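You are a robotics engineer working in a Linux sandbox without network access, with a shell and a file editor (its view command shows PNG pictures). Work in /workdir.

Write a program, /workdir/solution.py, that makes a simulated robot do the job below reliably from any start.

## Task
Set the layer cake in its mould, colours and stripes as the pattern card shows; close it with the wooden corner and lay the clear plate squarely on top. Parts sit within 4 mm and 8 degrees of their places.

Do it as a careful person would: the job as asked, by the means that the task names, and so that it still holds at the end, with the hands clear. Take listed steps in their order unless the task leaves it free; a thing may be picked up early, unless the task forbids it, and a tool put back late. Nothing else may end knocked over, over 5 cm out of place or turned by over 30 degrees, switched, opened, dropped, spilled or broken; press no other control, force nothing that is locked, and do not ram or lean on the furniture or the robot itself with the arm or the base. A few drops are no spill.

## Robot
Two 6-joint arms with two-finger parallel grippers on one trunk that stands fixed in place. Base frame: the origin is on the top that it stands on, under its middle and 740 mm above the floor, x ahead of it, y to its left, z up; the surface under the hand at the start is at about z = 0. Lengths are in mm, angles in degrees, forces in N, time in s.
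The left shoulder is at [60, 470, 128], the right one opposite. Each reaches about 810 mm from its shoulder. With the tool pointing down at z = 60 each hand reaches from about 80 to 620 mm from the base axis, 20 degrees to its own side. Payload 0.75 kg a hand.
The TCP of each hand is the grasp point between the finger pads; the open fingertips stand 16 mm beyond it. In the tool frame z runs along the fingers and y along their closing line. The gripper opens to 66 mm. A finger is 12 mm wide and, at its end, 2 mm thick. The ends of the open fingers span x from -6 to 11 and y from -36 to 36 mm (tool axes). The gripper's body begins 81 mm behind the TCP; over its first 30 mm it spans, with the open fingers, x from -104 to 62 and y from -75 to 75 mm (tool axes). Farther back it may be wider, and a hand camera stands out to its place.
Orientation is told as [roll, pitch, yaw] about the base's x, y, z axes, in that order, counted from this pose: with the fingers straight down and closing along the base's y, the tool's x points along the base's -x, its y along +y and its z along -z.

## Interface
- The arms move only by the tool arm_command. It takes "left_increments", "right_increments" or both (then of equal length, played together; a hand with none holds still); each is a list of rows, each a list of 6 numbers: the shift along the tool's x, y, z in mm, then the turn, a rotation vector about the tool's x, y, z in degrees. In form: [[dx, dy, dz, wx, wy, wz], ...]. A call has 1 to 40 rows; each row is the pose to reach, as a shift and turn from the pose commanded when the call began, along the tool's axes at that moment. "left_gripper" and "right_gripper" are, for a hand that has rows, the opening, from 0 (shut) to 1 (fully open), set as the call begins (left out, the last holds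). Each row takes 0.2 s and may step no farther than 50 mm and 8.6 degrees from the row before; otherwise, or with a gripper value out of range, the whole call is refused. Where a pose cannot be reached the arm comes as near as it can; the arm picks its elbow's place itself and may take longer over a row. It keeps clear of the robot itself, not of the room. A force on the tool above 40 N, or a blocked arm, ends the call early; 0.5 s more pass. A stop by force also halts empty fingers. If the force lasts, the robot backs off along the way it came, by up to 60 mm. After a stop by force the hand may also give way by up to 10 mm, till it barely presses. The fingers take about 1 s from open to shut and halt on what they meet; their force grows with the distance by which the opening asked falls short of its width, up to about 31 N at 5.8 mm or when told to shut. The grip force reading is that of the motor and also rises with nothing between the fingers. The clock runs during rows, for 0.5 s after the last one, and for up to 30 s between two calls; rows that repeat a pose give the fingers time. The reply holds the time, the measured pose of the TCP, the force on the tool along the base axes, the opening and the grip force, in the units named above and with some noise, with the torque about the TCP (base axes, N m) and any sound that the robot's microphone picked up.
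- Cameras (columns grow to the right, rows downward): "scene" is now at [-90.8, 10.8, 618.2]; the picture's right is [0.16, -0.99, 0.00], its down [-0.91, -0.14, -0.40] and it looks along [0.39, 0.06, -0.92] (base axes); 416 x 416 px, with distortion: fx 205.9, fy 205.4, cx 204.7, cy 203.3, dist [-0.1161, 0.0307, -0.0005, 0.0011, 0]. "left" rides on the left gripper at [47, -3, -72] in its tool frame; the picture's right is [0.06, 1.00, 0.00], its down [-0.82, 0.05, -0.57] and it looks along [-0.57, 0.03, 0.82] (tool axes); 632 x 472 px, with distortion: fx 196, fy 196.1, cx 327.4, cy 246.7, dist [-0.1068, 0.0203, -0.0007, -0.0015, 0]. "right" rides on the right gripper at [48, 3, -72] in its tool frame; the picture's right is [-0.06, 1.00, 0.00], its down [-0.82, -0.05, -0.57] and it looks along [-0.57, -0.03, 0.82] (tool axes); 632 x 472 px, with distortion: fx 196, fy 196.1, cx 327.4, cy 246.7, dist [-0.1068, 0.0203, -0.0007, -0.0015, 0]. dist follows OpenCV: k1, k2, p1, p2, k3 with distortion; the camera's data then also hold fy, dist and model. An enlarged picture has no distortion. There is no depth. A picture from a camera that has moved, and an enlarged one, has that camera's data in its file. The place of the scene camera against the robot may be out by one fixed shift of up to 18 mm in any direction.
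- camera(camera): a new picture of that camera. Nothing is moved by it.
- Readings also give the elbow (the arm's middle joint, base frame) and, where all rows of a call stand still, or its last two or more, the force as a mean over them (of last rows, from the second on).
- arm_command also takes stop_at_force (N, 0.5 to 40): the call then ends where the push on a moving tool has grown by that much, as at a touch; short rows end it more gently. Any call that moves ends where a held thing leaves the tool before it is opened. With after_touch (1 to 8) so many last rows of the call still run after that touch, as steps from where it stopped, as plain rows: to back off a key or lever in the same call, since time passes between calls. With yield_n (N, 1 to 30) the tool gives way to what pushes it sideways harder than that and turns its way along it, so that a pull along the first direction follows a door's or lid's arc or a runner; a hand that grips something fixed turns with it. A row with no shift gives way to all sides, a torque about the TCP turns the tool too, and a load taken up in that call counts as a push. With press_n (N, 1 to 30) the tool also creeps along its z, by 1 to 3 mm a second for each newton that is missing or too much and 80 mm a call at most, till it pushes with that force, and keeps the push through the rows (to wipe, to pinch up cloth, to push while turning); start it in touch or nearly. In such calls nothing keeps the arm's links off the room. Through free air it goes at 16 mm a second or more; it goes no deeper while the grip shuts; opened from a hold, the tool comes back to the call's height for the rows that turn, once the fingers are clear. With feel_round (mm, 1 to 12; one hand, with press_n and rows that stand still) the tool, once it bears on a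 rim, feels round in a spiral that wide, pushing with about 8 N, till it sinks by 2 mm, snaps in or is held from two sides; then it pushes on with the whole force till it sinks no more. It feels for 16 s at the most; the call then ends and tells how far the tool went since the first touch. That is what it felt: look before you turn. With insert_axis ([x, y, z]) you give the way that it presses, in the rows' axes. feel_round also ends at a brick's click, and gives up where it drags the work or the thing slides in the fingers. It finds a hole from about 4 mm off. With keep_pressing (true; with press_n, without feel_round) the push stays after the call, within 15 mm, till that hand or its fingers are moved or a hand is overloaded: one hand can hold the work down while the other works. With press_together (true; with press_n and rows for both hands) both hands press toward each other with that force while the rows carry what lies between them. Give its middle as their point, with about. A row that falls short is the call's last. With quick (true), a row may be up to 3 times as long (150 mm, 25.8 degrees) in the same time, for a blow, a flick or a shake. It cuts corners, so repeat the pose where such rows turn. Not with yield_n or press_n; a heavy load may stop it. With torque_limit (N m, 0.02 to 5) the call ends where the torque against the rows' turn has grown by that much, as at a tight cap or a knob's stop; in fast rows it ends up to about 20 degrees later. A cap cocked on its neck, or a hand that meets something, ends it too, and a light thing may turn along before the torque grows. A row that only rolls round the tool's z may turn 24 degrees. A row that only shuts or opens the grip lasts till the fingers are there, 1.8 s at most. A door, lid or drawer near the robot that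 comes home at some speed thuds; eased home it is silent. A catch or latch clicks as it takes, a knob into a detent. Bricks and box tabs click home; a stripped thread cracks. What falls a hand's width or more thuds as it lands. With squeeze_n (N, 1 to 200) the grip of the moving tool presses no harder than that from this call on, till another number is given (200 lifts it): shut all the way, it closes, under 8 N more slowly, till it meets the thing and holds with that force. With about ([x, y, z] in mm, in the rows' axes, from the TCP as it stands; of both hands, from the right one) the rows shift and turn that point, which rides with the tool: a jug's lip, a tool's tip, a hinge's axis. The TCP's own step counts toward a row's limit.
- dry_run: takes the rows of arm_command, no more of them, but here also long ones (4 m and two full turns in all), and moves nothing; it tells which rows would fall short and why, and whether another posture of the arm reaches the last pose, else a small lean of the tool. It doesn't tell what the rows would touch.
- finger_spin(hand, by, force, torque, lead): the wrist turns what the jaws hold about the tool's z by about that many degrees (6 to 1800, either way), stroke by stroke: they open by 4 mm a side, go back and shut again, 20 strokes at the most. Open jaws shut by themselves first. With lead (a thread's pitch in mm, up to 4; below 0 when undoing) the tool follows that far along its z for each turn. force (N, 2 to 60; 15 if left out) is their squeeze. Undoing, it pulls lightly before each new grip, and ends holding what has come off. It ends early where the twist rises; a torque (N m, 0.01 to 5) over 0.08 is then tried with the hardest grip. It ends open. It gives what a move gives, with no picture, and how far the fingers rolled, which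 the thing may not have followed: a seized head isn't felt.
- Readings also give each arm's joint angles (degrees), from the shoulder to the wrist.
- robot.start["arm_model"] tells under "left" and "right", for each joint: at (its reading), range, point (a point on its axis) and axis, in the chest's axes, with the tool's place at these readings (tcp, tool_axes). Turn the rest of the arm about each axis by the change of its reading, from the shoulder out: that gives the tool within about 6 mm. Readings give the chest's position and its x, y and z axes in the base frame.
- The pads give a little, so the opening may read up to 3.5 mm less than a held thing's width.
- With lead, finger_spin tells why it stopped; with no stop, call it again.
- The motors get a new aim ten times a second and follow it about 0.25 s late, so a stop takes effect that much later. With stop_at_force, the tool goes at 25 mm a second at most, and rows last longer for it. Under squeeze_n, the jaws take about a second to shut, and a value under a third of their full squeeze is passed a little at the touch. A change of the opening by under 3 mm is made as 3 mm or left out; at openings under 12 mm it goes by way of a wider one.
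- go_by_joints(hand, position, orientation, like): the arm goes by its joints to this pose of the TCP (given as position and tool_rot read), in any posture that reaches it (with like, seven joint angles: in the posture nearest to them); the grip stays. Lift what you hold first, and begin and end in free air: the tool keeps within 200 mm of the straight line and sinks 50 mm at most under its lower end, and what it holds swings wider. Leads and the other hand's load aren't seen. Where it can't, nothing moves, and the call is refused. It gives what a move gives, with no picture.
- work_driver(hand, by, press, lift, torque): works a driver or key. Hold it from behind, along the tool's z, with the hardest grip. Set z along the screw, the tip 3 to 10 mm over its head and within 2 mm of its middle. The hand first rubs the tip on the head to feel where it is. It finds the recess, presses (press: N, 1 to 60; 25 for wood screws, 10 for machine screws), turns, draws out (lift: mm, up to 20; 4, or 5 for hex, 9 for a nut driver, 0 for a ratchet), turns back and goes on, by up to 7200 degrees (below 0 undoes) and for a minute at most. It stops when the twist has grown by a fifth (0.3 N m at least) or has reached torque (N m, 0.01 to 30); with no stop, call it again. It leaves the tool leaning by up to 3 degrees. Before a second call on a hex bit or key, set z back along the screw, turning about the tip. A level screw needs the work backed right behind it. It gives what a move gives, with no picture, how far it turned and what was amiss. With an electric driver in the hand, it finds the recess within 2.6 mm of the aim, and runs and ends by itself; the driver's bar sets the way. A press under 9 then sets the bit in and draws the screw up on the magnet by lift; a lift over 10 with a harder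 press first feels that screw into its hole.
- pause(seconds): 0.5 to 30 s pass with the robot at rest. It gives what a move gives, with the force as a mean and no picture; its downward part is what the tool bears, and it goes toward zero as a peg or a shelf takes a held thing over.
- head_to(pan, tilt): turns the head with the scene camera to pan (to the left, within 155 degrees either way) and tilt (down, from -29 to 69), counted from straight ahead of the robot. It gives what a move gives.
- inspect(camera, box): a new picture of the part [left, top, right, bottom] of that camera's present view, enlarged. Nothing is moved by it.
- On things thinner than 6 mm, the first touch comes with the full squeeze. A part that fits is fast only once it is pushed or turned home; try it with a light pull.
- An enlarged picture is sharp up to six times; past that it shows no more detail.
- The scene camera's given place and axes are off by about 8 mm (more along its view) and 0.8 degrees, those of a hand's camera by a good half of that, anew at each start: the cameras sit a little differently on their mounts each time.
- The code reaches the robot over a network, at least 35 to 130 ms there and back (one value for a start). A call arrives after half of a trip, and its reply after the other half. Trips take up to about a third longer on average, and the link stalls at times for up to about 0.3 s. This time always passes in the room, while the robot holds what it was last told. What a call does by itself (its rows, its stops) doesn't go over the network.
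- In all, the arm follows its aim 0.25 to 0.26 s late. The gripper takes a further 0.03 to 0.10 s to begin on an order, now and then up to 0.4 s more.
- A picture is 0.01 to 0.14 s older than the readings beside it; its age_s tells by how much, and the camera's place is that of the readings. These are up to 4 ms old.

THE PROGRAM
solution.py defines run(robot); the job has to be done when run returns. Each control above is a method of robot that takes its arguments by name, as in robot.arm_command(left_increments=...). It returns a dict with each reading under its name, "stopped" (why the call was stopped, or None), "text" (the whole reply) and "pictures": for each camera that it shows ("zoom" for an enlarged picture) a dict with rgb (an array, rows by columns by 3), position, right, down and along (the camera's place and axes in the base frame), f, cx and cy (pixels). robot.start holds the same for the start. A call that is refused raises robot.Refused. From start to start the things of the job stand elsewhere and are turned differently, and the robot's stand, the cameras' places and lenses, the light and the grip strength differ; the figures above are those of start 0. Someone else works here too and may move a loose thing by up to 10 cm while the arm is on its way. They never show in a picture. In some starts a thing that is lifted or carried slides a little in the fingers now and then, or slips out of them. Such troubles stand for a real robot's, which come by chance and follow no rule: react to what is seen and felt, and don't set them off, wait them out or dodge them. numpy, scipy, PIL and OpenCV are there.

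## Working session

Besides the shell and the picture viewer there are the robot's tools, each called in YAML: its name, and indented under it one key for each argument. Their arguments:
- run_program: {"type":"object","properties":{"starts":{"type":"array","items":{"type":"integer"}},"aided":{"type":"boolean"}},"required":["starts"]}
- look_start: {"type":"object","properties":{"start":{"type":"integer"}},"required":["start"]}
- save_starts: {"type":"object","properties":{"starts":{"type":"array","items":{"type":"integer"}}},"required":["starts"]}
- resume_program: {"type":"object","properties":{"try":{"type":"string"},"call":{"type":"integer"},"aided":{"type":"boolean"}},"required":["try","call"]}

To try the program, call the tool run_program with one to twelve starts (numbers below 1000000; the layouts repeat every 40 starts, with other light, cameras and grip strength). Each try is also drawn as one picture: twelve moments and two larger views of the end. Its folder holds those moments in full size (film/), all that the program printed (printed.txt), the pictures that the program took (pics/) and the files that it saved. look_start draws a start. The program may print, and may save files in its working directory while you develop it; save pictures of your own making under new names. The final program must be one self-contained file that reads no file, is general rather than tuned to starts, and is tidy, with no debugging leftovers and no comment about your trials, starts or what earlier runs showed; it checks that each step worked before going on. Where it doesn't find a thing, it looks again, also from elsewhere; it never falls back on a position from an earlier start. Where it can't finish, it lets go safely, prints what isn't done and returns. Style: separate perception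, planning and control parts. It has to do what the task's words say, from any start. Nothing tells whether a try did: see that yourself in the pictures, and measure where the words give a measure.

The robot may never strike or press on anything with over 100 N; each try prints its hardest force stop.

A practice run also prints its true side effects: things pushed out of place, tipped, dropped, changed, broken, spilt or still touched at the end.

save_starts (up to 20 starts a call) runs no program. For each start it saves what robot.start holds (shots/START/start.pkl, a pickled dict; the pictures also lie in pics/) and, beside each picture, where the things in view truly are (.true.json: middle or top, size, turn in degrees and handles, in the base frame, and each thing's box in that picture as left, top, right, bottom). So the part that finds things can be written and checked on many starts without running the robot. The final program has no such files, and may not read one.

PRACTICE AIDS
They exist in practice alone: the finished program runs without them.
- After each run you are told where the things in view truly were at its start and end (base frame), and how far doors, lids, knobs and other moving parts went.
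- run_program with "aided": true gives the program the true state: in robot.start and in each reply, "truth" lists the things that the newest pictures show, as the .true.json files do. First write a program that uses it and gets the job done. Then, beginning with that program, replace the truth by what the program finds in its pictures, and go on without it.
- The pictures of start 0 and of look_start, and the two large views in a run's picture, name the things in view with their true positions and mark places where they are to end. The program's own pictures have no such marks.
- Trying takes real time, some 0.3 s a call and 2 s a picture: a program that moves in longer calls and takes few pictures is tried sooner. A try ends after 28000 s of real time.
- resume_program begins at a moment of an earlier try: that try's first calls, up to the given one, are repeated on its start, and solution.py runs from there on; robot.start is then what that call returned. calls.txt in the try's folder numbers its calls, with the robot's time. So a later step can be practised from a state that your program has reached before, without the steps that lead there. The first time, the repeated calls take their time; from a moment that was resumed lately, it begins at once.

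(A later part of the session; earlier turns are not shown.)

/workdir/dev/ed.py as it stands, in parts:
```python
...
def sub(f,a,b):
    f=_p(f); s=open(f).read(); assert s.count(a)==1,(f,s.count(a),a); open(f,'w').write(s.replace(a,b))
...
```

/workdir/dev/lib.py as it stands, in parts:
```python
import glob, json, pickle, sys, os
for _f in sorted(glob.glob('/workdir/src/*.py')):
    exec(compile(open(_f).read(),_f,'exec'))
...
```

```bash
cd /workdir; cat src/55_eyes.py
```

```text
# ----------------------------------------------------------------------------------------------
# Perception, part 3: the cameras, and what is known of the table
# ----------------------------------------------------------------------------------------------

class Scene:
    """The things as last seen. The cake holds the blocks in the mould by (row, column).

    The spots are the places on the trays where the blocks stood at first.
    """

    def __init__(self):
        self.pattern = self.mould = self.corner = self.plate = self.backdrop = None
        self.loose, self.spots, self.cake = [], [], {}
        self.closed = self.covered = False
        self.held = set()

    def things(self):
        """All that rests on the table or in the mould."""
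        things = [self.mould, self.corner, self.plate, *self.cake.values(), *self.loose]
        return [thing for thing in things if thing and thing not in self.held]

    def lacking(self, colour):
        """How many blocks of that colour the pattern needs beyond those that are known."""
        needed = [cell[0] for row in self.pattern for cell in row]
        return needed.count(colour) - [thing.colour for thing in [*self.things(), *self.held]].count(colour)

    def missing(self):
        """The names of what the job needs and isn't known."""
        names = [name for name in ("corner", "plate") if not getattr(self, name)]
        return names + [colour + " block" for colour in CAKE if self.lacking(colour) > 0]

    def unknown(self):
        """The blocks of which only the rough place is known."""
        return [block for block in self.loose if not block.is_known]

    def has_room_at(self, point):
        """Whether a point is before the cards."""
        if self.backdrop is None:
            return point[0] < 480
        return point[0] < min(520, self.backdrop[np.abs(self.backdrop[:, 1] - point[1]).argsort()[:3], 0].min())

    def around(self, thing):
        return [other for other in self.things()
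                if other is not thing and other.is_known and other.distance([thing.middle]) < 120]

    def is_on_mould(self, thing):
        local = apply(inv(self.mould.pose), thing.corners())
        return bool((np.abs(local[:, :2]).max(1) < SLAB_HALF).any())

    def is_stray(self, block):
        return lean_of(block.pose) > 8 or block.level > TRAY_TOP + 6 or self.is_on_mould(block)

    def clear_height(self):
        """The height at which things can be carried over all others."""
        top = max([thing.corners()[:, 2].max() for thing in self.things()], default=0.0)
        return max(CARRY_HEIGHT, top + 15)

    def undone(self):
        count = len(CELLS) - len(self.cake)
        steps = [(count, f"{count} blocks aren't in the mould"), (not self.closed, "the wooden corner isn't on"),
                 (not self.covered, "the plate isn't on top")]
        return [words for is_open, words in steps if is_open]

    def set_in_mould(self):
        parts = [part for part, is_set in ((self.corner, self.closed), (self.plate, self.covered)) if is_set]
        return [self.mould, *self.cake.values(), *parts]

    def move_mould(self, pose):
        motion = pose @ inv(self.mould.pose)
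        for body in self.set_in_mould():
            body.pose = motion @ body.pose

    def in_mould(self, body):
        return inv(self.mould.pose) @ body.pose


def add_lacking_blocks(view, scene):
    for colour in CAKE:
        if scene.lacking(colour) > 0:
            scene.loose += find_blocks(view, scene, colour, scene.lacking(colour))


class HeadEye:
    """The scene camera, which sees the whole table."""

    AIMS = [(0, 62), (-14, 66), (14, 58)]

    def __init__(self, robot):
        self.robot = robot
        self.aim = None
        self.correction = np.eye(4)

    def view(self, attempt=0):
        aim = self.AIMS[attempt % len(self.AIMS)]
        if aim != self.aim:
            self.robot.head_to(pan=aim[0], tilt=aim[1])
            self.aim = aim
        lens = self.robot.start["pictures"]["scene"]
        tiles = []
        for down in (-0.33, 0.19):
            for right in (-0.5, 0.0, 0.5):
                centre = np.array([lens["cx"] + right * lens["f"], lens["cy"] + down * lens["f"]])
                box = np.clip(np.r_[centre - 0.3 * lens["f"], centre + 0.3 * lens["f"]], 0, lens["rgb"].shape[0])
                tiles.append(self.robot.inspect(camera="scene", box=box.astype(int).tolist())["pictures"]["zoom"])
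        picture = stitched(tiles)
        view = View(picture, white_gain(picture["rgb"]))
        view.pose = view.read @ self.correction
        return view

    def survey(self, scene, attempt):
        """Brings the scene up to date with a new view, but for what the hands hold."""
        view = self.view(attempt)
        masks = colour_masks(view)
        scene.pattern = scene.pattern or read_card(masks)
        if not scene.pattern:
            raise Trouble("the pattern card can't be read")
        self.survey_mould(view, masks, scene)
        self.survey_parts(view, masks, scene)
        self.survey_blocks(view, scene)
        if scene.backdrop is None:
            self.calibrate(view, scene)
            self.survey_blocks(view, scene)
            scene.backdrop = find_backdrop(view, masks)
            scene.spots = [block.place.copy() for block in scene.loose if block.is_known]

    def survey_mould(self, view, masks, scene):
        """Follows the mould, or else finds it, and by its size the camera's true height."""
        motion = follow(view, scene.set_in_mould()) if scene.mould else None
        if motion is not None:
            return scene.move_mould(motion @ scene.mould.pose)
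        believed = view.pose
        for rise in (0, 15, -15, 30, -30):
            view.pose = raised(believed, rise)
            found = find_mould(view, masks)
            if found:
                fit(view, {found: (15, 15, 0, 0, 0, 3)}, (0, 0, 15, 0, 0, 0), reaches=(6, 4, 3, 2.5))
                scene.mould = scene.mould or found
                return scene.move_mould(found.pose)
        raise Trouble("the mould can't be found")

    def survey_parts(self, view, masks, scene):
        scene.closed = scene.closed and is_in_place(view, scene.corner, scene.things())
        scene.covered = scene.covered and is_in_place(view, scene.plate, scene.things())
        if not scene.closed and scene.corner not in scene.held:
            scene.corner = find_corner(view, masks, scene.mould) or find_fallen_corner(view, masks, scene)
        if not scene.covered and scene.plate not in scene.held:
            scene.plate = find_plate(view, masks, scene)

    def survey_blocks(self, view, scene):
        scene.loose = [block for block in scene.loose if block.is_known]
        if scene.loose:
            others = scene.set_in_mould() + trays_under(scene.loose)
            fit(view, dict.fromkeys(scene.loose, (3, 3, 0, 0, 0, 3)), others=others, reaches=(5, 3, 2.5))
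            scene.loose = [block for block in scene.loose if block.match > 0.6]
        add_lacking_blocks(view, scene)
        if not scene.closed and not scene.missing() and not scene.unknown():
            scene.cake = {cell: block for cell, block in scene.cake.items() if is_in_place(view, block, scene.things())}
            add_lacking_blocks(view, scene)

    def calibrate(self, view, scene):
        """Finds the camera's height and slant from the known sizes and levels of the things."""
        play = {thing: (15, 15, 0, 0, 0, 3) for thing in scene.things() if thing.is_known}
        fit(view, play, (0, 0, 12, 0.8, 0.8, 0), trays_under(scene.loose), reaches=(5, 4, 3, 2.5))
        self.correction = inv(view.read) @ view.pose


class HandEye:
    """The camera on a hand. What it sees tells where that hand truly is."""

    NEAR, WIDE = [167, 78, 487, 318], [47, 0, 607, 420]
    SLIDES = [(0, 0, 0), (0, 3, 0), (0, 0, 12), (0, 0, -12), (4, 0, 0), (-4, 0, 0), (0, 6, 0), (0, 3, 24), (0, 3, -24)]

    def __init__(self, robot, arm):
        self.robot, self.arm = robot, arm
        self.gain = white_gain(robot.start["pictures"][arm.side]["rgb"])

    def view(self, wide=False):
        arm = self.arm
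        view = View(self.robot.inspect(camera=arm.side, box=self.WIDE if wide else self.NEAR)["pictures"]["zoom"], self.gain)
        arm.read = view.read @ inv(arm.mount)
        view.pose = arm.tool @ arm.mount
        view.carry(fingers_body(arm.tip, arm.gap + 0.5))
        if arm.held:
            arm.held.pose = arm.tip @ arm.hold
            view.held = as_gripped(arm.held, arm.hold, arm.gap)
            view.carry(view.held)
        return view

    def find_fingers(self):
        """Measures where the empty fingers lie in the camera's view; tells whether it could."""
        view = self.view()
        view.riders.clear()
        guesses = [fingers_body(self.arm.tool @ shift(x, y, 17), self.arm.gap) for x in (-3, 3, 9) for y in (-6, 0, 6)]
        for guess in guesses:
            fit(view, {guess: (5, 5, 5, 0.5, 0.5, 0.5)}, reaches=(12, 8, 5, 3, 2.5))
        best = max(guesses, key=lambda guess: guess.match * guess.seen)
        if best.match > 0.7:
            self.arm.fingers = inv(self.arm.tool) @ best.pose
        return best.match > 0.7

    def locate(self, view, anchors, play, others=()):
        """Finds the hand's pose against the anchors, then against all things in play, which it refines.

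        It tells whether the anchors were where they can be; if not, nothing changes.
        """
        arm, believed = self.arm, view.pose
        rest = [*others, *(body for body in play if body not in anchors)]
        spans = (6,) if arm.drift.is_fresh(arm.joints) else (6, 28, 60)
        if align(view, anchors, rest, spans) < 0.55:
            view.pose = believed
            return False
        fit(view, play, (6, 6, 6, 2, 2, 2), others, (5, 3, 2.5))
        tool = view.pose @ inv(arm.mount)
        to_tool = lever(tool[:3, 3] - view.pose[:3, 3])
        arm.drift.learn(arm.joints, step_between(arm.read, tool), to_tool @ view.doubt @ to_tool.T)
        return True

    def locate_near(self, view, scene, place):
        """Finds the hand's pose among the well-known blocks round a place, and the mould if that is near."""
        play = {block: (1, 1, 0, 0, 0, 4) for block in scene.loose if norm(block.place - place) < 140 and block.is_known}
        if norm(scene.mould.place - place) < 150:
            play.update(dict.fromkeys(scene.set_in_mould(), 0.0))
        others = [block for block in scene.loose if block not in play] + trays_under(scene.loose)
        return bool(play) and self.locate(view, list(play), play, others)

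    def locate_block(self, view, scene, block):
        """Finds the hand's pose among the things round a loose block, and that block's own pose."""
        if not self.locate_near(view, scene, block.place):
            return False
        others = scene.around(block)
        if block.match < 0.75:
            fit_best(view, block, [block.pose], (2, 2, 2, 3, 3, 4), others + trays_under(scene.loose))
        return block.match > 0.6

    def search(self, scene):
        """Looks for the things that the scene camera has missed."""
        view = self.view(wide=True)
        self.locate_near(view, scene, self.arm.tip[:3, 3] * (1, 1, 0))
        add_lacking_blocks(view, scene)
        masks = colour_masks(view)
        scene.corner = scene.corner or find_corner(view, masks, scene.mould) or find_fallen_corner(view, masks, scene)
        scene.plate = scene.plate or find_plate(view, masks, scene)

    def locate_part(self, view, scene, part):
        """Finds the hand's pose against the wooden corner or the plate, wherever that lies."""
        if scene.is_on_mould(part) and (part is scene.corner or lean_of(part.pose) < 1):
            return self.locate_mould(view, scene, [part]) and self.find_in_mould(view, scene, part, [part.pose])
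        if not self.locate(view, [part], {part: 0.0}):
            return False
        if part is scene.plate:
            square_up(view, part, [scene.mould])
        return True

    def locate_mould(self, view, scene, others=()):
        play = {body: (0.4, 0.4, 0, 0, 0, 0.7) for body in scene.set_in_mould()}
        play[scene.mould] = 0.0
        return self.locate(view, list(play), play, others)

    def find_in_mould(self, view, scene, thing, guesses):
        """Measures the pose of a thing that should lie as one of the guesses has it; tells whether it could."""
        others = [body for body in scene.set_in_mould() if body is not thing]
        if thing is not scene.plate:
            return fit_best(view, thing, guesses, (2, 2, 1.5, 3, 3, 3), others) > 0.6
        fit_best(view, thing, guesses, (3, 3, 0, 0, 0, 0), others)
        square_up(view, thing, others)
        return thing.match > 0.55

    def check_hold(self, view, others, anew=False):
        """Tells whether the held thing is in the fingers; measures how it lies there, anew or if it has slid."""
        arm, held = self.arm, view.held
        del view.riders[held]
        tip = view.pose @ inv(arm.mount) @ arm.fingers
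        held.pose = tip @ arm.hold
        if held.name == "plate":
            square_up(view, held, others)
            found = arm.gap > KNOB_RADIUS
        else:
            fit(view, {held: 0.0}, others=others, reaches=(2.5,))
            if anew or held.match < 0.75:
                play = lever(held.place - tip[:3, 3]) @ np.kron(np.eye(2), tip[:3, :3]) * (2, 1, 2, 1.5, 3, 1.5)
                starts = [tip @ shift(x, 0, z) @ turn(y=swing) @ arm.hold for x, z, swing in self.SLIDES]
                fit_best(view, held, starts, play, others, enough=0.8)
            found = held.match > 0.6
        if found:
            arm.hold = inv(tip) @ held.pose
        held.pose = tip @ arm.hold
        view.carry(held)
        return found
```

```bash
cd /workdir; cat src/60_plan.py
```

```text
# ----------------------------------------------------------------------------------------------
# Planning: which block goes where, in which hand and held how
# ----------------------------------------------------------------------------------------------

GRIP_DEPTH = 11.0       # how far the fingertips reach down a block
LEAN = 12.0             # a block is set down leaning from its neighbour, to leave room for a finger
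SEAM = 0.3              # the least gap aimed at between two blocks
CAKE_SQUEEZE = 3.5      # N, half of what dents cake
WOOD_SQUEEZE = 30.0
CORNER_DEPTH = 7.0      # a shallow grip, as the inner finger has to stay above the cake
CORNER_TIP = 6.0        # so the corner is tipped till its holes reach the pins
KNOB_DEPTH = 18.0
MOST_STEPS, MOST_MISHAPS = 60, 14
HAND_SHAPE = box_corners((-104, -75, -127), (75, 75, -97))

Setting = namedtuple("Setting", "heading lean pitch cost")
Transfer = namedtuple("Transfer", "block cost arm grasp gap setting ways", defaults=[None] * 5)


def cell_place(cell):
    """Where a cell's middle is in the mould."""
    return (1.5 - np.array(cell)) * PITCH


def grasp_on(turned, pitch):
    """The fingertips' pose on a block: turned about the upright, pitched about their closing line."""
    return turn(z=turned) @ shift(z=BLOCK_HEIGHT - GRIP_DEPTH) @ turn(y=pitch) @ DOWN


def leaning(setting):
    """Tips a block in the mould over its foot's edge, away from the neighbour on the fingers' line."""
    if setting.heading % 180:
        return shift(x=-BLOCK / 2) @ turn(y=-setting.lean) @ shift(x=BLOCK / 2)
    return shift(y=-BLOCK / 2) @ turn(x=setting.lean) @ shift(y=BLOCK / 2)


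def settings_for(cell):
    """The ways to hold a block as it is set in a cell, the plainest first."""
    settings = []
    for heading in (0, 90, 180, 270):
        along, across = cell if heading % 180 else cell[::-1]
        for lean in ([LEAN] if along else [0.0, LEAN]):
            if (along, across) == (3, 0):
                continue    # it would lean on a pin
            for pitch in (0, 8, -8, 14, -14, 20, -20, 26):
                cost = lean / 3 + (pitch / 10) ** 2 + {0: 0.0, 90: 0.3, 180: 2.0, 270: 0.3}[heading]
                settings.append(Setting(heading, lean, pitch, cost))
    return sorted(settings, key=lambda setting: setting.cost)


def keeps_off_robot(arm, joints):
    """Whether the gripper's body keeps off the mast and the arm's shoulder. A leaning hand needs more room."""
    tip = arm.chain.forward(joints)[0] @ shift(z=16)

    def room(points):
        local = apply(inv(tip), points)
        return np.linalg.norm(local - np.clip(local, HAND_SHAPE[0], HAND_SHAPE[-1]), axis=1).min()

    mast = [(-0.2 * z, 0, z) for z in range(0, 300, 20)]
    shoulder = [(*arm.chain.points[0, :2], z) for z in range(0, 150, 20)]
    return room(mast) > 45 + 0.6 * lean_of(tip) and room(shoulder) > 58 + 1.45 * lean_of(tip)


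def is_easy(arm, joints):
    """Whether a posture was found that keeps the joints off their limits and the elbow bent."""
    return joints is not None and arm.chain.room(joints) >= 7 and joints[2] >= 22


def strain(arm, scene, tip, rise):
    """What it costs to have the fingertips there and rise above; infinite where they can't be."""
    hand = apply(tip, HAND_SHAPE)
    behind = np.abs(scene.backdrop[:, 1] - hand[:, 1:2]) < 60
    to_cards = np.where(behind, scene.backdrop[:, 0] + 0.53 * hand[:, 2:] - hand[:, :1], np.inf).min()
    wrist = apply(raised(tip, rise), (0, 0, -arm.chain.wrist_length - 16))
    if to_cards < -15 or norm(wrist - arm.chain.points[1]) > arm.chain.length + 10:
        return np.inf
    postures = [arm.posture(pose) for pose in (raised(tip, rise), tip)]
    if not all(is_easy(arm, joints) for joints in postures) or not keeps_off_robot(arm, postures[1]):
        return np.inf
    return max(0.0, 50 - postures[0][2]) / 4 + max(0.0, 25 - to_cards) / 3


def finger_points(gap):
    """Points all over the open fingers, in the fingertips' frame."""
    return [(x, side * (gap / 2 + thick), -back) for back in (0, 4, 8, 12, 17, 24, 32, 42, 52, 62) for side in (-1, 1)
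            for x in np.linspace(-5 - 0.367 * back, 5 + 0.2 * back, 4) for thick in (0, 1.65 + 0.435 * back)]


def finger_room(scene, tip, gap, but):
    """How far the fingers keep from all things but one."""
    points = apply(tip, finger_points(gap))
    return min(thing.distance(points) for thing in {scene.mould, *scene.around(but)})


def opening_for(scene, thing, tip, width=BLOCK):
    """The widest opening from which the fingers can shut on a thing, and what it costs."""
    best = (None, np.inf)
    for slack, cost in ((3, 12.0), (5, 5.0), (8, 2.0), (12, 0.5), (18, 0.0)):
        if finger_room(scene, tip, width + slack, thing) < slack / 4:
            break
        best = (width + slack, cost)
    return best


def hand_is_clear(scene, tip):
    """Whether the gripper's body keeps off the table and the things on it."""
    points = apply(tip, np.mgrid[-104:77:15, -75:76:15, -127:-96:30].reshape(3, -1).T)
    return points[:, 2].min() > TRAY_TOP + 10 and all(thing.distance(points) > 8 for thing in scene.things())


def above(tip, height):
    """The fingertips' pose drawn upward, as nearly as that can be done square to their closing line."""
    way = np.array([0, 0, 1]) - tip[2, 1] * tip[:3, 1]
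    return shift(*way * height / way[2]) @ tip


def route(arm, start, goal):
    """The poses by which a hand gets from start to goal in front of the mast and the shoulders."""
    rear, front = sorted([start, goal], key=lambda pose: pose[0, 3])
    if rear[0, 3] < 125 and abs(start[1, 3] - goal[1, 3]) > 80:
        for ahead in np.arange(min(front[0, 3], 230) - rear[0, 3], 0, -15):
            if is_easy(arm, arm.posture(shift(x=ahead) @ rear)):
                return [shift(x=ahead) @ rear, goal]
    return [goal]


def best_transfer(arms, scene, cell, block, tries, known):
    """The least costly way to bring a block to a cell; one that has been tried again and again costs more.

    known keeps the strains worked out so far.
    """
    def cached(function, key, *arguments):
        if key not in known:
            known[key] = function(*arguments)
        return known[key]

    best = Transfer(block, np.inf)
    stripes = 90 if scene.pattern[cell[0]][cell[1]][1] else 0
    foot = scene.mould.pose @ shift(*cell_place(cell), FLOOR)
    for setting in settings_for(cell):
        for arm, half in product(arms, (0, 180)):
            if setting.cost >= best.cost:
                return best
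            turned = (setting.heading - stripes + half) % 360
            grasp = grasp_on(turned, setting.pitch)
            gap, cost = cached(opening_for, (block, turned, setting.pitch), scene, block, block.pose @ grasp)
            cost += setting.cost + cached(strain, (arm, block, turned, setting.pitch), arm, scene, block.pose @ grasp,
                                          CARRY_HEIGHT - block.place[2])
            if cost < best.cost:
                tip = foot @ leaning(setting) @ grasp_on(setting.heading, setting.pitch)
                cost += cached(strain, (arm, cell, setting), arm, scene, tip, CARRY_HEIGHT - FLOOR)
                cost += abs(wrap(yaw_of(block.pose) + turned)) / 180
            ways = [(arm, block, turned), (arm, cell, setting.heading)]
            cost += 4 * max(0, *(tries[way] - 1 for way in ways))
            if cost < best.cost:
                best = Transfer(block, cost, arm, grasp, gap, setting, ways)
    return best


def plan_transfer(arms, scene, cell, tries):
    """Chooses the block for a cell so that the other cells of its colour can still be served.

    The transfer has no arm if that block has to be moved elsewhere first.
    """
    colour = scene.pattern[cell[0]][cell[1]][0]
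    cells = [other for other in CELLS if other not in scene.cake and scene.pattern[other[0]][other[1]][0] == colour]
    blocks = [block for block in scene.loose if block.colour == colour]
    known = {}
    transfers = [[best_transfer(arms, scene, other, block, tries, known) for block in blocks] for other in cells]
    costs = np.array([[min(transfer.cost, 1000) for transfer in row] for row in transfers])
    costs[0] *= 1.01
    return transfers[0][linear_sum_assignment(costs)[1][0]]


def put_down_pitches(hold):
    """The pitches of the hand at which a block so held comes to rest, upright if it can, each with its cost."""
    choices = []
    for pitch in range(-45, 46, 3):
        carried = turn(y=pitch) @ DOWN @ hold
        tilt = np.degrees(np.arccos(min(1.0, np.abs(carried[2, :3]).max())))
        if tilt < 18:
            choices.append((40 * (lean_of(carried) > 45) + (tilt / 5) ** 2 + (pitch / 15) ** 2, pitch))
    return sorted(choices)


def plan_put_down(arm, scene, block, hold):
    """The fingertips' pose with which a block so held is best set on a tray, and what that costs."""
    things = [thing for thing in scene.things() if thing is not block]
    places = []
    for spot in scene.spots:
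        room = min(thing.distance([spot + (0, 0, 20)]) for thing in things)
        if room > 32:
            places.append((max(0.0, 55 - room) / 4 + abs(arm.chain.radius(shift(*spot)) - 330) / 80, tuple(spot)))
    trials = sorted((cost + place_cost + abs(yaw) / 90, pitch, yaw, spot) for cost, pitch in put_down_pitches(hold)
                    for place_cost, spot in places for yaw in range(-180, 180, 30))
    best = (None, np.inf)
    for cost, pitch, yaw, spot in trials:
        if cost >= best[1]:
            break
        tip = turn(z=yaw) @ turn(y=pitch) @ DOWN
        corners = apply(tip @ hold, block.solids[0].corners)
        tip[:3, 3] = np.subtract(spot, (*corners.mean(0)[:2], corners[:, 2].min()))
        fingers = apply(tip, finger_points(OPENING))
        if hand_is_clear(scene, tip) and all(thing.distance(fingers) > 3 for thing in things):
            best = min(best, (tip, cost + strain(arm, scene, tip, CARRY_HEIGHT - TRAY_TOP)), key=lambda entry: entry[1])
    return best


def stray_grasps(block):
    """The grasps that a block offers however it lies, each with the width between the fingers and a cost."""
    for axis, width in zip(block.pose[:3, :3].T, (BLOCK, BLOCK, BLOCK_HEIGHT)):
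        if abs(axis[2]) < 0.6:
            up = np.array([0, 0, 1]) - axis[2] * axis
            frame = shift(*block.middle)
            frame[:3, :3] = np.c_[np.cross(axis, up) / norm(up), axis, up / norm(up)]
            top = min(apply(inv(frame), block.corners())[:, 2].max(), BLOCK_HEIGHT / 2)
            for half, pitch, aside, depth in product((0, 180), (0, -15, 15, -30, 30, -38, 38, -45, 45), (0, -4, 4, -8, 8),
                                                     (GRIP_DEPTH, 6)):
                tip = frame @ turn(z=half) @ shift(aside, 0, top - depth) @ turn(y=pitch) @ DOWN
                cost = (pitch / 15) ** 2 + (aside / 2.5) ** 2 + 2 * (GRIP_DEPTH - depth) + 20 * axis[2] ** 2
                yield inv(block.pose) @ tip, width, cost


def plan_relay(arms, scene, block):
    """How a stray block is taken up so that it can be stood on a tray, or at least be laid there."""
    trials = []
    for grasp, width, cost in stray_grasps(block):
        pitches = put_down_pitches(inv(grasp))
        if pitches:
            trials.append((cost + pitches[0][0], cost, grasp, width))
    best = Transfer(block, np.inf)
    for least, cost, grasp, width in sorted(trials, key=lambda trial: trial[0]):
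        tip = block.pose @ grasp
        if least + 4 >= best.cost:
            break
        gap, squeezing = opening_for(scene, block, tip, width)
        for arm in arms if gap and hand_is_clear(scene, tip) else []:
            taking = squeezing + strain(arm, scene, tip, CARRY_HEIGHT - block.level)
            if least + taking + 4 < best.cost:
                total = cost + taking + plan_put_down(arm, scene, block, inv(grasp))[1]
                best = min(best, Transfer(block, total, arm, grasp, gap), key=lambda transfer: transfer.cost)
    if not best.arm:
        raise Trouble(f"the {block.name} lies where no hand can take it")
    return best


def resting_place(scene, cell):
    """Where a block's middle is to stand in the mould: in its cell, and clear of its neighbours."""
    place = cell_place(cell) + SEAM
    for axis in (0, 1):
        neighbour = scene.cake.get((cell[0] - 1, cell[1]) if axis == 0 else (cell[0], cell[1] - 1))
        if neighbour:
            face = apply(inv(scene.mould.pose), neighbour.corners())[:, axis].min()
            place[axis] = min(place[axis], face - BLOCK / 2 - SEAM)
    return place


def fits_cell(scene, block, cell):
    """Whether a block stands in the mould as that cell needs it, and near enough to be pushed home."""
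    colour, across = scene.pattern[cell[0]][cell[1]]
    pose = scene.in_mould(block)
    return (block.colour == colour and lean_of(pose) < 12 and abs(pose[2, 3] - FLOOR) < 6
            and abs(wrap(yaw_of(pose) - 90 * across, 180)) < 15 and np.abs(pose[:2, 3] - cell_place(cell)).max() < 10)


def plan_push(arms, scene, cell, axis):
    """An arm, and its shut fingertips' poses before and after it pushes a block home along an axis of the mould."""
    block, way = scene.cake[cell], np.eye(3)[axis]
    place = scene.in_mould(block)[:3, 3]
    home = resting_place(scene, cell)[axis] + SEAM
    best = (np.inf, None, None, None)
    for arm, heading, aside in product(arms, (0, 90, 180, 270), (0, 4)):
        lead = inv(turn(z=heading) @ DOWN)[:3, :3] @ way
        lean, thickness = (26, 1.7) if abs(lead[1]) > 0.5 else (14, 5.0) if lead[0] > 0 else (23, 5.0)
        contact = np.where(way, home - BLOCK / 2, place - (aside, aside, 0))
        contact[2] = PIN_TOP + 1.5
        after = shift(*contact) @ turn(*lean * np.cross(way, (0, 0, 1))) @ shift(*-thickness * way) @ turn(z=heading) @ DOWN
        before, after = (scene.mould.pose @ shift(*-back * way) @ after for back in (home - place[axis] + 5, 0))
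        if min(finger_room(scene, tip, 0, block) for tip in (before, after)) > 1.5:
            cost = strain(arm, scene, after, 55) + lean / 10 + aside / 2 + abs(wrap(heading)) / 90
            best = min(best, (cost, arm, before, after), key=lambda entry: entry[0])
    return best[1:]


def corner_grasps():
    """The fingertips' poses on either leg of the wooden corner, best level with its centre of mass, with their costs."""
    return [(shift(*place, LEG_HEIGHT - CORNER_DEPTH) @ turn(z=heading + half) @ turn(y=pitch) @ DOWN,
             (along - 21) / 4 + (pitch / 6) ** 2)
            for along in (21, 45, 70, 100) for half in (0, 180) for pitch in (0, -15, 15)
            for place, heading in (((along, -LEG_WIDTH / 2), 0), ((-LEG_WIDTH / 2, along), 90))]


def plate_grasps():
    return [(shift(z=KNOB_TOP - KNOB_DEPTH) @ turn(z=heading) @ turn(y=pitch) @ DOWN, (pitch / 8) ** 2)
            for heading in range(0, 360, 20) for pitch in (0, -14, 14, -26, 26)]


def corner_over_pins(height, aside=0.0, tip=CORNER_TIP):
    """The corner's pose in the mould, tipped toward its holes, with these at that height over the floor."""
    holes = HOLES.mean(0)[:2]
    tipped = turn(*np.array([-1, 1, 0]) * tip / np.sqrt(2))
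    return CORNER_SEAT @ shift(*holes - aside, height) @ tipped @ shift(*-holes)


def is_seated(pose, seat, shift_limit, turn_limit):
    miss = step_between(seat, pose)
    return norm(miss[:3]) < shift_limit and norm(miss[3:]) < turn_limit


def is_on_pins(scene):
    """Whether both holes of the wooden corner are well down their pins."""
    miss = apply(scene.in_mould(scene.corner), HOLES) - apply(CORNER_SEAT, HOLES)
    return bool(np.abs(miss[:, :2]).max() < 3 and miss[:, 2].max() < PIN_TOP - FLOOR - 5)


def plan_part(arms, scene, part, grasps, width, goal):
    """The arm, the grasp and the opening with which a part is best brought to its goal in the mould."""
    best = (np.inf, None, None, None)
    for grasp, least in sorted(grasps, key=lambda entry: entry[1]):
        if least >= best[0]:
            break
        gap, squeezing = opening_for(scene, part, part.pose @ grasp, width + 2)
        for arm in arms if gap and hand_is_clear(scene, part.pose @ grasp) else []:
            cost = least + squeezing
            for pose in (part.pose, scene.mould.pose @ goal):
                cost += strain(arm, scene, pose @ grasp, CARRY_HEIGHT - pose[2, 3]) + abs(yaw_of(pose @ grasp @ DOWN)) / 90
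            best = min(best, (cost, arm, grasp, gap), key=lambda entry: entry[0])
    if not best[1]:
        raise Trouble(f"the {part.name} lies where no hand can take it")
    return best[1:]


def plan_put_back(arm, scene):
    """The fingertips' pose with which the held corner or plate is laid on the table, near where it came from."""
    part = arm.held
    rim = [(*point, 0) for point in circle(1.45 * PLATE_HALF, 24)] if part is scene.plate else part.edges.mean(1)
    for aside in sorted(product(range(-200, 201, 25), repeat=2), key=norm):
        pose = flat(*arm.source[:2, 3] + aside, 0, yaw_of(arm.source))
        points, tip = apply(pose, rim), pose @ inv(arm.hold)
        if (points[:, 0].max() < 190 and points[:, 0].min() > -70 and np.hypot(*points[:, :2].T).min() > 80
                and all(thing.distance(raised(np.eye(4), 10)[:3, 3] + points) > 15 for thing in scene.things())
                and strain(arm, scene, tip, CARRY_HEIGHT) < np.inf):
            return tip
    return None
```

```bash
cd /workdir; cat > dev/lint.py <<'E'
import ast,glob,re,sys,collections
src=''.join(open(f).read() for f in sorted(glob.glob('/workdir/src/*.py')))
for f in sorted(glob.glob('/workdir/src/*.py')):
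    for i,l in enumerate(open(f),1):
        if len(l.rstrip('\n'))>120: print(f[13:],i,len(l)-1,l.strip()[:70])
        if l.rstrip('\n')!=l.rstrip(): print('trail',f,i)
t=ast.parse(src)
words=collections.Counter(re.findall(r'[A-Za-z_]\w*',re.sub(r'""".*?"""','',src,flags=re.S)))
defs=set()
for n in ast.walk(t):
    if isinstance(n,(ast.FunctionDef,ast.ClassDef)): defs.add(n.name)
    if isinstance(n,ast.Name) and isinstance(n.ctx,ast.Store): defs.add(n.id)
    if isinstance(n,ast.Attribute) and isinstance(n.ctx,ast.Store): defs.add(n.attr)
    if isinstance(n,ast.alias): defs.add(n.asname or n.name)
print('once:',[d for d in sorted(defs) if words[d]<2])
for n in ast.walk(t):
    if isinstance(n,ast.FunctionDef):
        loads={m.id for m in ast.walk(n) if isinstance(m,ast.Name) and isinstance(m.ctx,ast.Load)}
        stores={m.id for m in ast.walk(n) if isinstance(m,ast.Name) and isinstance(m.ctx,ast.Store)}|{a.arg for a in n.args.args}
        u=[s for s in stores-loads if s not in('_','self')]
        if u: print('unused in',n.name,u)
la={n.attr for n in ast.walk(t) if isinstance(n,ast.Attribute) and isinstance(n.ctx,ast.Load)}
print('attrs never read',{n.attr for n in ast.walk(t) if isinstance(n,ast.Attribute) and isinstance(n.ctx,ast.Store)}-la)
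L=src.split('\n')
for i,l in enumerate(L):
    if re.match(r'(def|class) ',l) and not (L[i-1]==''==L[i-2] or L[i-2].startswith('# ---')): print('blank',i+1,l)
    if l.startswith('# ---') and L[i+1].startswith('# ') and not L[i-1]==''==L[i-2]: print('blank',i+1,L[i+1])
print('no doc:',[n.name for n in ast.walk(t) if isinstance(n,(ast.FunctionDef,ast.ClassDef)) and not ast.get_docstring(n) and n.end_lineno-n.lineno>8])
E
python dev/lint.py; cat dev/ed.py; cat dev/debug.py
```

```text
30_fit.py 258 121 doubt = block_diag(*[steps if np.ndim(steps) == 2 else np.eye(6) * ste
50_survey.py 109 121 coloured = covered & (np.abs(colour / colour.sum(2, keepdims=True) - n
50_survey.py 139 124 return [shift(*middle) @ turn(z=yaw) @ tilt @ shift(z=-BLOCK_HEIGHT / 
50_survey.py 185 121 fit(view, {probe: (2, 2, 0, 0, 0, 2)}, others=[other for other in thin
50_survey.py 241 124 votes = votes_from(view, masks["wood"], [walls, *view.carried(), *(bod
50_survey.py 269 123 usable = (even & (behind.min(2) < 0.8 * behind.max(2)) & (rgb.max(2) >
55_eyes.py 181 125 view = View(self.robot.inspect(camera=arm.side, box=self.WIDE if wide 
55_eyes.py 222 121 play = {block: (1, 1, 0, 0, 0, 4) for block in scene.loose if norm(blo
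60_plan.py 219 122 for half, pitch, aside, depth in product((0, 180), (0, -15, 15, -30, 3
60_plan.py 279 124 after = shift(*contact) @ turn(*lean * np.cross(way, (0, 0, 1))) @ shi
60_plan.py 288 121 """The fingertips' poses on either leg of the wooden corner, best leve
60_plan.py 328 123 cost += strain(arm, scene, pose @ grasp, CARRY_HEIGHT - pose[2, 3]) + 
80_job.py 113 121 if not self.eyes[arm].find_in_mould(view, self.scene, thing, [self.sce
once: ['run']
attrs never read set()
blank 13 # Geometry: poses are 4 x 4 matrices, lengths are in mm, angles in degrees
blank 142 # The things of the job. The mould's axes: x toward its back wall, y toward its left wall.
blank 168 # Perception, part 1: shapes, and fitting their edges to a picture
blank 541 def block_body(pose, colour, stretch=(1, 1, 1)):
no doc: ['mould_body', 'Job', '__init__', '__init__', '__init__', 'view', 'survey_blocks', 'view', 'prepare', 'pick_block', 'set_block', 'cover_cake']
def _p(f): return f if '/' in f else f'/workdir/src/{f}.py'
def sub(f,a,b):
    f=_p(f); s=open(f).read(); assert s.count(a)==1,(f,s.count(a),a); open(f,'w').write(s.replace(a,b))
def between(f,a,b,new):
    f=_p(f); s=open(f).read(); i=s.index(a); j=s.index(b,i) if b else len(s); open(f,'w').write(s[:i]+new+s[j:])


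# ---- development hooks ----
import pickle, os, time, traceback
np.set_printoptions(suppress=True, precision=2, linewidth=250)
_L = open('log.txt', 'w'); _N = [0]; _CLOCK = [0.0]; _KEYS = set()
def log(*a): print(f'{_CLOCK[0]:6.1f}', *a, file=_L); _L.flush()
def _overlay(view, bodies, others=()):
    im = np.clip(view.rgb[..., ::-1], 0, 255).astype(np.uint8)
    try:
        m = Marks(view, bodies, others)
        f, n, c = m.measure(view, 2.5); p = m.locate(view)[1]; e = abs(((f - p) * n).sum(1))
        for u, a, b in zip(p, e, c):
            cv2.circle(im, tuple(int(round(v)) for v in u), 1, (255, 0, 255) if b <= .1 else (0, 255, 0) if a < .6 else (0, 255, 255) if a < 1.2 else (0, 0, 255), -1)
    except Exception: pass
    return im
def _state(bodies): return [(getattr(b, 'colour', None), len(b.solids), len(b.edges), b.pose.copy()) for b in bodies]
_note = Arm.note
def note(self, reply):
    _CLOCK[0] = reply['clock']; _note(self, reply); self.force = reply[self.side + '_force']; self.gf = reply[self.side + '_grasp_force']
    for k in reply:
        if not k.startswith(('left_', 'right_', 'left joints', 'right joints', 'chest', 'head', 'pictures', 'text', 'clock', 'stopped', 'arm_model')): log('KEY', k, reply[k])
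    if reply['stopped']: log('STOPPED', reply['stopped'], 'call', _CALLS[0], 'gap', self.gap, self.gf, 'tip', self.tip[:3, 3])
Arm.note = note
_view = HandEye.view
def view(self, *a, **k):
    v = _view(self, *a, **k); _N[0] += 1; v.n = _N[0]; os.makedirs('looks', exist_ok=True)
    if self.arm.held and not self.arm.held.colour or a or k: pickle.dump(dict(rgb=np.clip(v.rgb, 0, 255).astype(np.uint8), f=v.f, centre=v.centre, pose=v.pose.copy(), bodies=_state(_JOB[0].scene.things()), riders=_state(v.carried()), gap=self.arm.gap), open(f'looks/{v.n:03d}w.pkl', 'wb'))
    pass; v.believed = v.pose.copy(); return v
HandEye.view = view
_locate = HandEye.locate
def locate(self, view, anchors, play, *a, **k):
    t = time.process_time(); tip = self.arm.tip
    dump = dict(rgb=np.clip(view.rgb, 0, 255).astype(np.uint8), f=view.f, centre=view.centre, pose=view.pose.copy(), bodies=_state(play), anchors=[b in anchors for b in play], riders=_state(view.carried()), gap=self.arm.gap)
    ok = _locate(self, view, anchors, play, *a, **k)
    os.makedirs('looks', exist_ok=True); dump['after'] = (view.pose.copy(), _state(play)); pickle.dump(dump, open(f'looks/{view.n:03d}.pkl', 'wb'))
    cv2.imwrite(f'looks/{view.n:03d}.jpg', _overlay(view, list(play), a[0] if a else ()))
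    n = sum(b.seen for b in anchors)
    log(f' look {view.n} {self.arm.side[0]} ok={int(ok)} m={sum(b.seen * b.match for b in anchors) / max(n, 1):.2f}/{n:.0f} tip', self.arm.tip[:3, 3].round(1), 'corr', step_between(tip, self.arm.tip), f't={time.process_time() - t:.1f}')
    return ok
HandEye.locate = locate
_hold = HandEye.check_hold
def check_hold(self, view, others, *a, **k):
    h = self.arm.hold; ok = _hold(self, view, others, *a, **k); held = view.held
    r = dict(view.riders); del view.riders[held]; cv2.imwrite(f'looks/{view.n:03d}h.jpg', _overlay(view, [held], others)); view.riders = r
    log(f'   hold ok={int(ok)} m={held.match:.2f}/{held.seen:.0f} change', step_between(h, self.arm.hold), 'gap', self.arm.gap, self.arm.gf)
    return ok
HandEye.check_hold = check_hold
_plan = plan_transfer
def plan_transfer(arms, scene, cell, *a):
    t = time.process_time(); r = _plan(arms, scene, cell, *a)
    if r.arm: log('PLAN', cell, r.arm.side, r.block.colour, r.block.place.round(), 'pickyaw', round(yaw_of(r.block.pose @ r.grasp @ DOWN)), tuple(r.setting)[:3], r.gap, round(r.cost, 1), f't={time.process_time() - t:.1f}')
    return r
_pr = plan_relay
def plan_relay(arms, scene, block):
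    t = time.process_time(); r = _pr(arms, scene, block); tip = block.pose @ r.grasp
    log('RELAY', r.arm.side, block.name, block.middle.round(), 'lean', round(lean_of(block.pose)), 'tip yaw', round(yaw_of(tip @ DOWN)), 'tilt', round(lean_of(tip)), r.gap, round(r.cost, 1), f't={time.process_time() - t:.1f}')
    return r
_pp = plan_push
def plan_push(arms, scene, cell, axis):
    r = _pp(arms, scene, cell, axis); log('PUSH', cell, axis, r[0] and (r[0].side, round(yaw_of(r[1] @ DOWN)), round(lean_of(r[1])))); return r
_mo = make_out_block
def make_out_block(views, block, others):
    t = time.process_time(); was = block.middle
    pickle.dump(dict(views=[dict(rgb=np.clip(v.rgb, 0, 255).astype(np.uint8), f=v.f, centre=v.centre, pose=v.pose.copy(), riders=_state(v.carried()), gap=66) for v in views], block=_state([block])[0], others=_state(others)), open(f'looks/{views[0].n:03d}mo.pkl', 'wb'))
    ok = _mo(views, block, others)
    log('MAKEOUT', views[0].n, int(ok), block.name, was.round(), '->', block.middle.round(1), 'lean', round(lean_of(block.pose)), 'up', block.pose[2, :3], f'm={block.match:.2f} t={time.process_time() - t:.1f}')
    cv2.imwrite(f'looks/{views[0].n:03d}mo.jpg', np.hstack([_overlay(v, [block], others) for v in views])); return ok
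_settle = Arm.settle
def settle(self, goal, within=0.4, higher=1.0, lower=1.0, point=(0, 0, 0)):
    n = _CALLS[0]; _settle(self, goal, within, higher, lower, point)
    log('   settle', _CALLS[0] - n, apply(self.tip, point) - apply(goal, point), step_between(goal, self.tip)[3:])
Arm.settle = settle
_M = open('moves.txt', 'w'); _fl = Friction.learn
def flearn(self, way, miss):
    a = [a for a in _JOB[0].arms if a.friction is self][0]
    print(a.side, _CLOCK[0], *np.r_[a.joints, way, miss, (self.learnt + self.recent).ravel(), a.chain.radius(a.read)].round(3), file=_M); _M.flush(); _fl(self, way, miss)
Friction.learn = flearn
_grip = Arm.grip
def grip(self, gap, *a, **k):
    job = _JOB[0]
    _grip(self, gap, *a, **k); log('  grip', gap, '->', self.gap, self.gf)
Arm.grip = grip
def _cake(job):
    for r in range(4):
        o = []
        for c in range(4):
            if (r, c) in job.scene.cake:
                p = job.scene.in_mould(job.scene.cake[r, c]); d = p[:2, 3] - cell_place((r, c)); o.append(f'({d[0]:5.1f},{d[1]:5.1f},{wrap(yaw_of(p), 90):5.1f})')
        if o: log('   cake', *o)
_lm = HandEye.find_in_mould
def find_in_mould(self, view, scene, thing, guesses):
    ok = _lm(self, view, scene, thing, guesses)
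    p = scene.in_mould(thing); log('  SET', thing.name, int(ok), p[:3, 3], 'lean', round(lean_of(p), 1), 'yaw', round(wrap(yaw_of(p), 90), 1), f'm={thing.match:.2f}/{thing.seen:.0f}')
    cv2.imwrite(f'looks/{view.n:03d}h.jpg', _overlay(view, [thing], [b for b in scene.set_in_mould() if b is not thing]))
    return ok
HandEye.find_in_mould = find_in_mould
_pt = plate_turn
def plate_turn(*a):
    r = _pt(*a); log('   rim', np.round(r, 2)); return r
_JOB = [None]; _init = Job.__init__
_CALLS = [0]
class _Robot:
    def __init__(self, robot):
        self._r = robot; self.Refused = robot.Refused; self.start = robot.start
        if RESUME: self.start = pickle.load(open(RESUME.rsplit('/', 1)[0] + '/start.pkl', 'rb'))
        pickle.dump(dict(self.start), open('start.pkl', 'wb'))
    def __getattr__(self, name):
        def call(**k):
            r = getattr(self._r, name)(**k); _CALLS[0] += 1; _CLOCK[0] = r.get('clock', _CLOCK[0]); return r
        return call
class _Loader(pickle.Unpickler):
    def persistent_load(self, p): return self.robot if p == 'robot' else None if p == 'paint' else globals()[p[6:]]
def _save(job, tag):
    log('STATE', tag, _CALLS[0])
    try:
        with open(f'state_{_CALLS[0]}.pkl', 'wb') as f: _Saver2(f).dump(({k: v for k, v in job.__dict__.items() if not callable(v)}, _CALLS[0]))
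    except Exception: log(traceback.format_exc())
def _blank(name): return object.__new__(globals()[name])
class _Saver2(pickle.Pickler):
    def persistent_id(self, o):
        if isinstance(o, _Robot): return 'robot'
        if o is _blank: return 'class _blank'
        if callable(o) and getattr(o, '__name__', '') == 'paint': return 'paint'
    def reducer_override(self, o):
        n = type(o).__name__
        if globals().get(n) is type(o) and hasattr(o, '__dict__') and type(o).__module__ == Job.__module__: return _blank, (n,), o.__dict__
        return NotImplemented
RESUME = None
def init(self, robot):
    _JOB[0] = self; robot = _Robot(robot); _init(self, robot)
    if RESUME:
        l = _Loader(open(RESUME, 'rb')); l.robot = robot; d, _CALLS[0] = l.load(); self.__dict__.update(d)
        for b in [*self.scene.loose, *self.scene.cake.values()]: b.solids, b.edges = (lambda n: (n.solids, n.edges))(block_body(b.pose, b.colour))
        s = self.scene
        if s.corner: s.corner.solids = corner_body(s.corner.pose).solids
        for b in s.held:
            if b.colour: b.solids = block_body(b.pose, b.colour).solids
        def once(): del self.survey
        self.survey = once
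for _name in ('lay_block', 'close_mould', 'cover_cake', 'put_down', 'examine', 'relay'):
    def _wrap(f, tag):
        def g(self, *a, **k): _save(self, (tag, *[x for x in a if isinstance(x, tuple)])); return f(self, *a, **k)
        return g
    setattr(Job, _name, _wrap(getattr(Job, _name), _name))
Job.__init__ = init
_hv = HeadEye.view
def hview(self, *a):
    v = _hv(self, *a); _N[0] += 1; os.makedirs('looks', exist_ok=True); self_n = _N[0]; _HV[:] = [v, self_n]
    pickle.dump(dict(rgb=np.clip(v.rgb, 0, 255).astype(np.uint8), f=v.f, centre=v.centre, pose=v.pose.copy(), read=v.read), open(f'looks/{self_n:03d}head.pkl', 'wb'))
    with open(f'looks/{self_n:03d}scene.pkl', 'wb') as f: _Saver2(f).dump(_JOB[0].scene)
    return v
HeadEye.view = hview; _HV = []
_hs = HeadEye.survey
def hsurvey(self, scene, attempt):
    t = time.process_time(); old = list(scene.loose)
    try: _hs(self, scene, attempt)
    finally:
        v, n = _HV; cv2.imwrite(f'looks/{n:03d}head.jpg', _overlay(v, scene.things(), trays_under(scene.loose)))
        log('SURVEY', n, attempt, 'mould', scene.mould and (scene.mould.place.round(1), round(yaw_of(scene.mould.pose), 1)), 'loose', len(scene.loose), 'min match', round(min([b.match for b in scene.loose] or [1]), 2), f't={time.process_time() - t:.1f}',
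            [(b.colour, b.middle.round(), round(lean_of(b.pose)), round(b.match, 2), int(b.is_known)) for b in scene.loose if old and b not in old or lean_of(b.pose) > 10 or not b.is_known])
HeadEye.survey = hsurvey
_tinit = Trouble.__init__
def tinit(self, *a): log('TROUBLE', *a); _tinit(self, *a)
Trouble.__init__ = tinit
_run = run
def run(robot):
    try: _run(robot)
    finally:
        job = _JOB[0]
        if job.scene.mould: _cake(job)
        for a in job.arms: log(a.side, 'fingers', a.fingers[:3, 3], 'learnt', a.friction.learnt.ravel())
```

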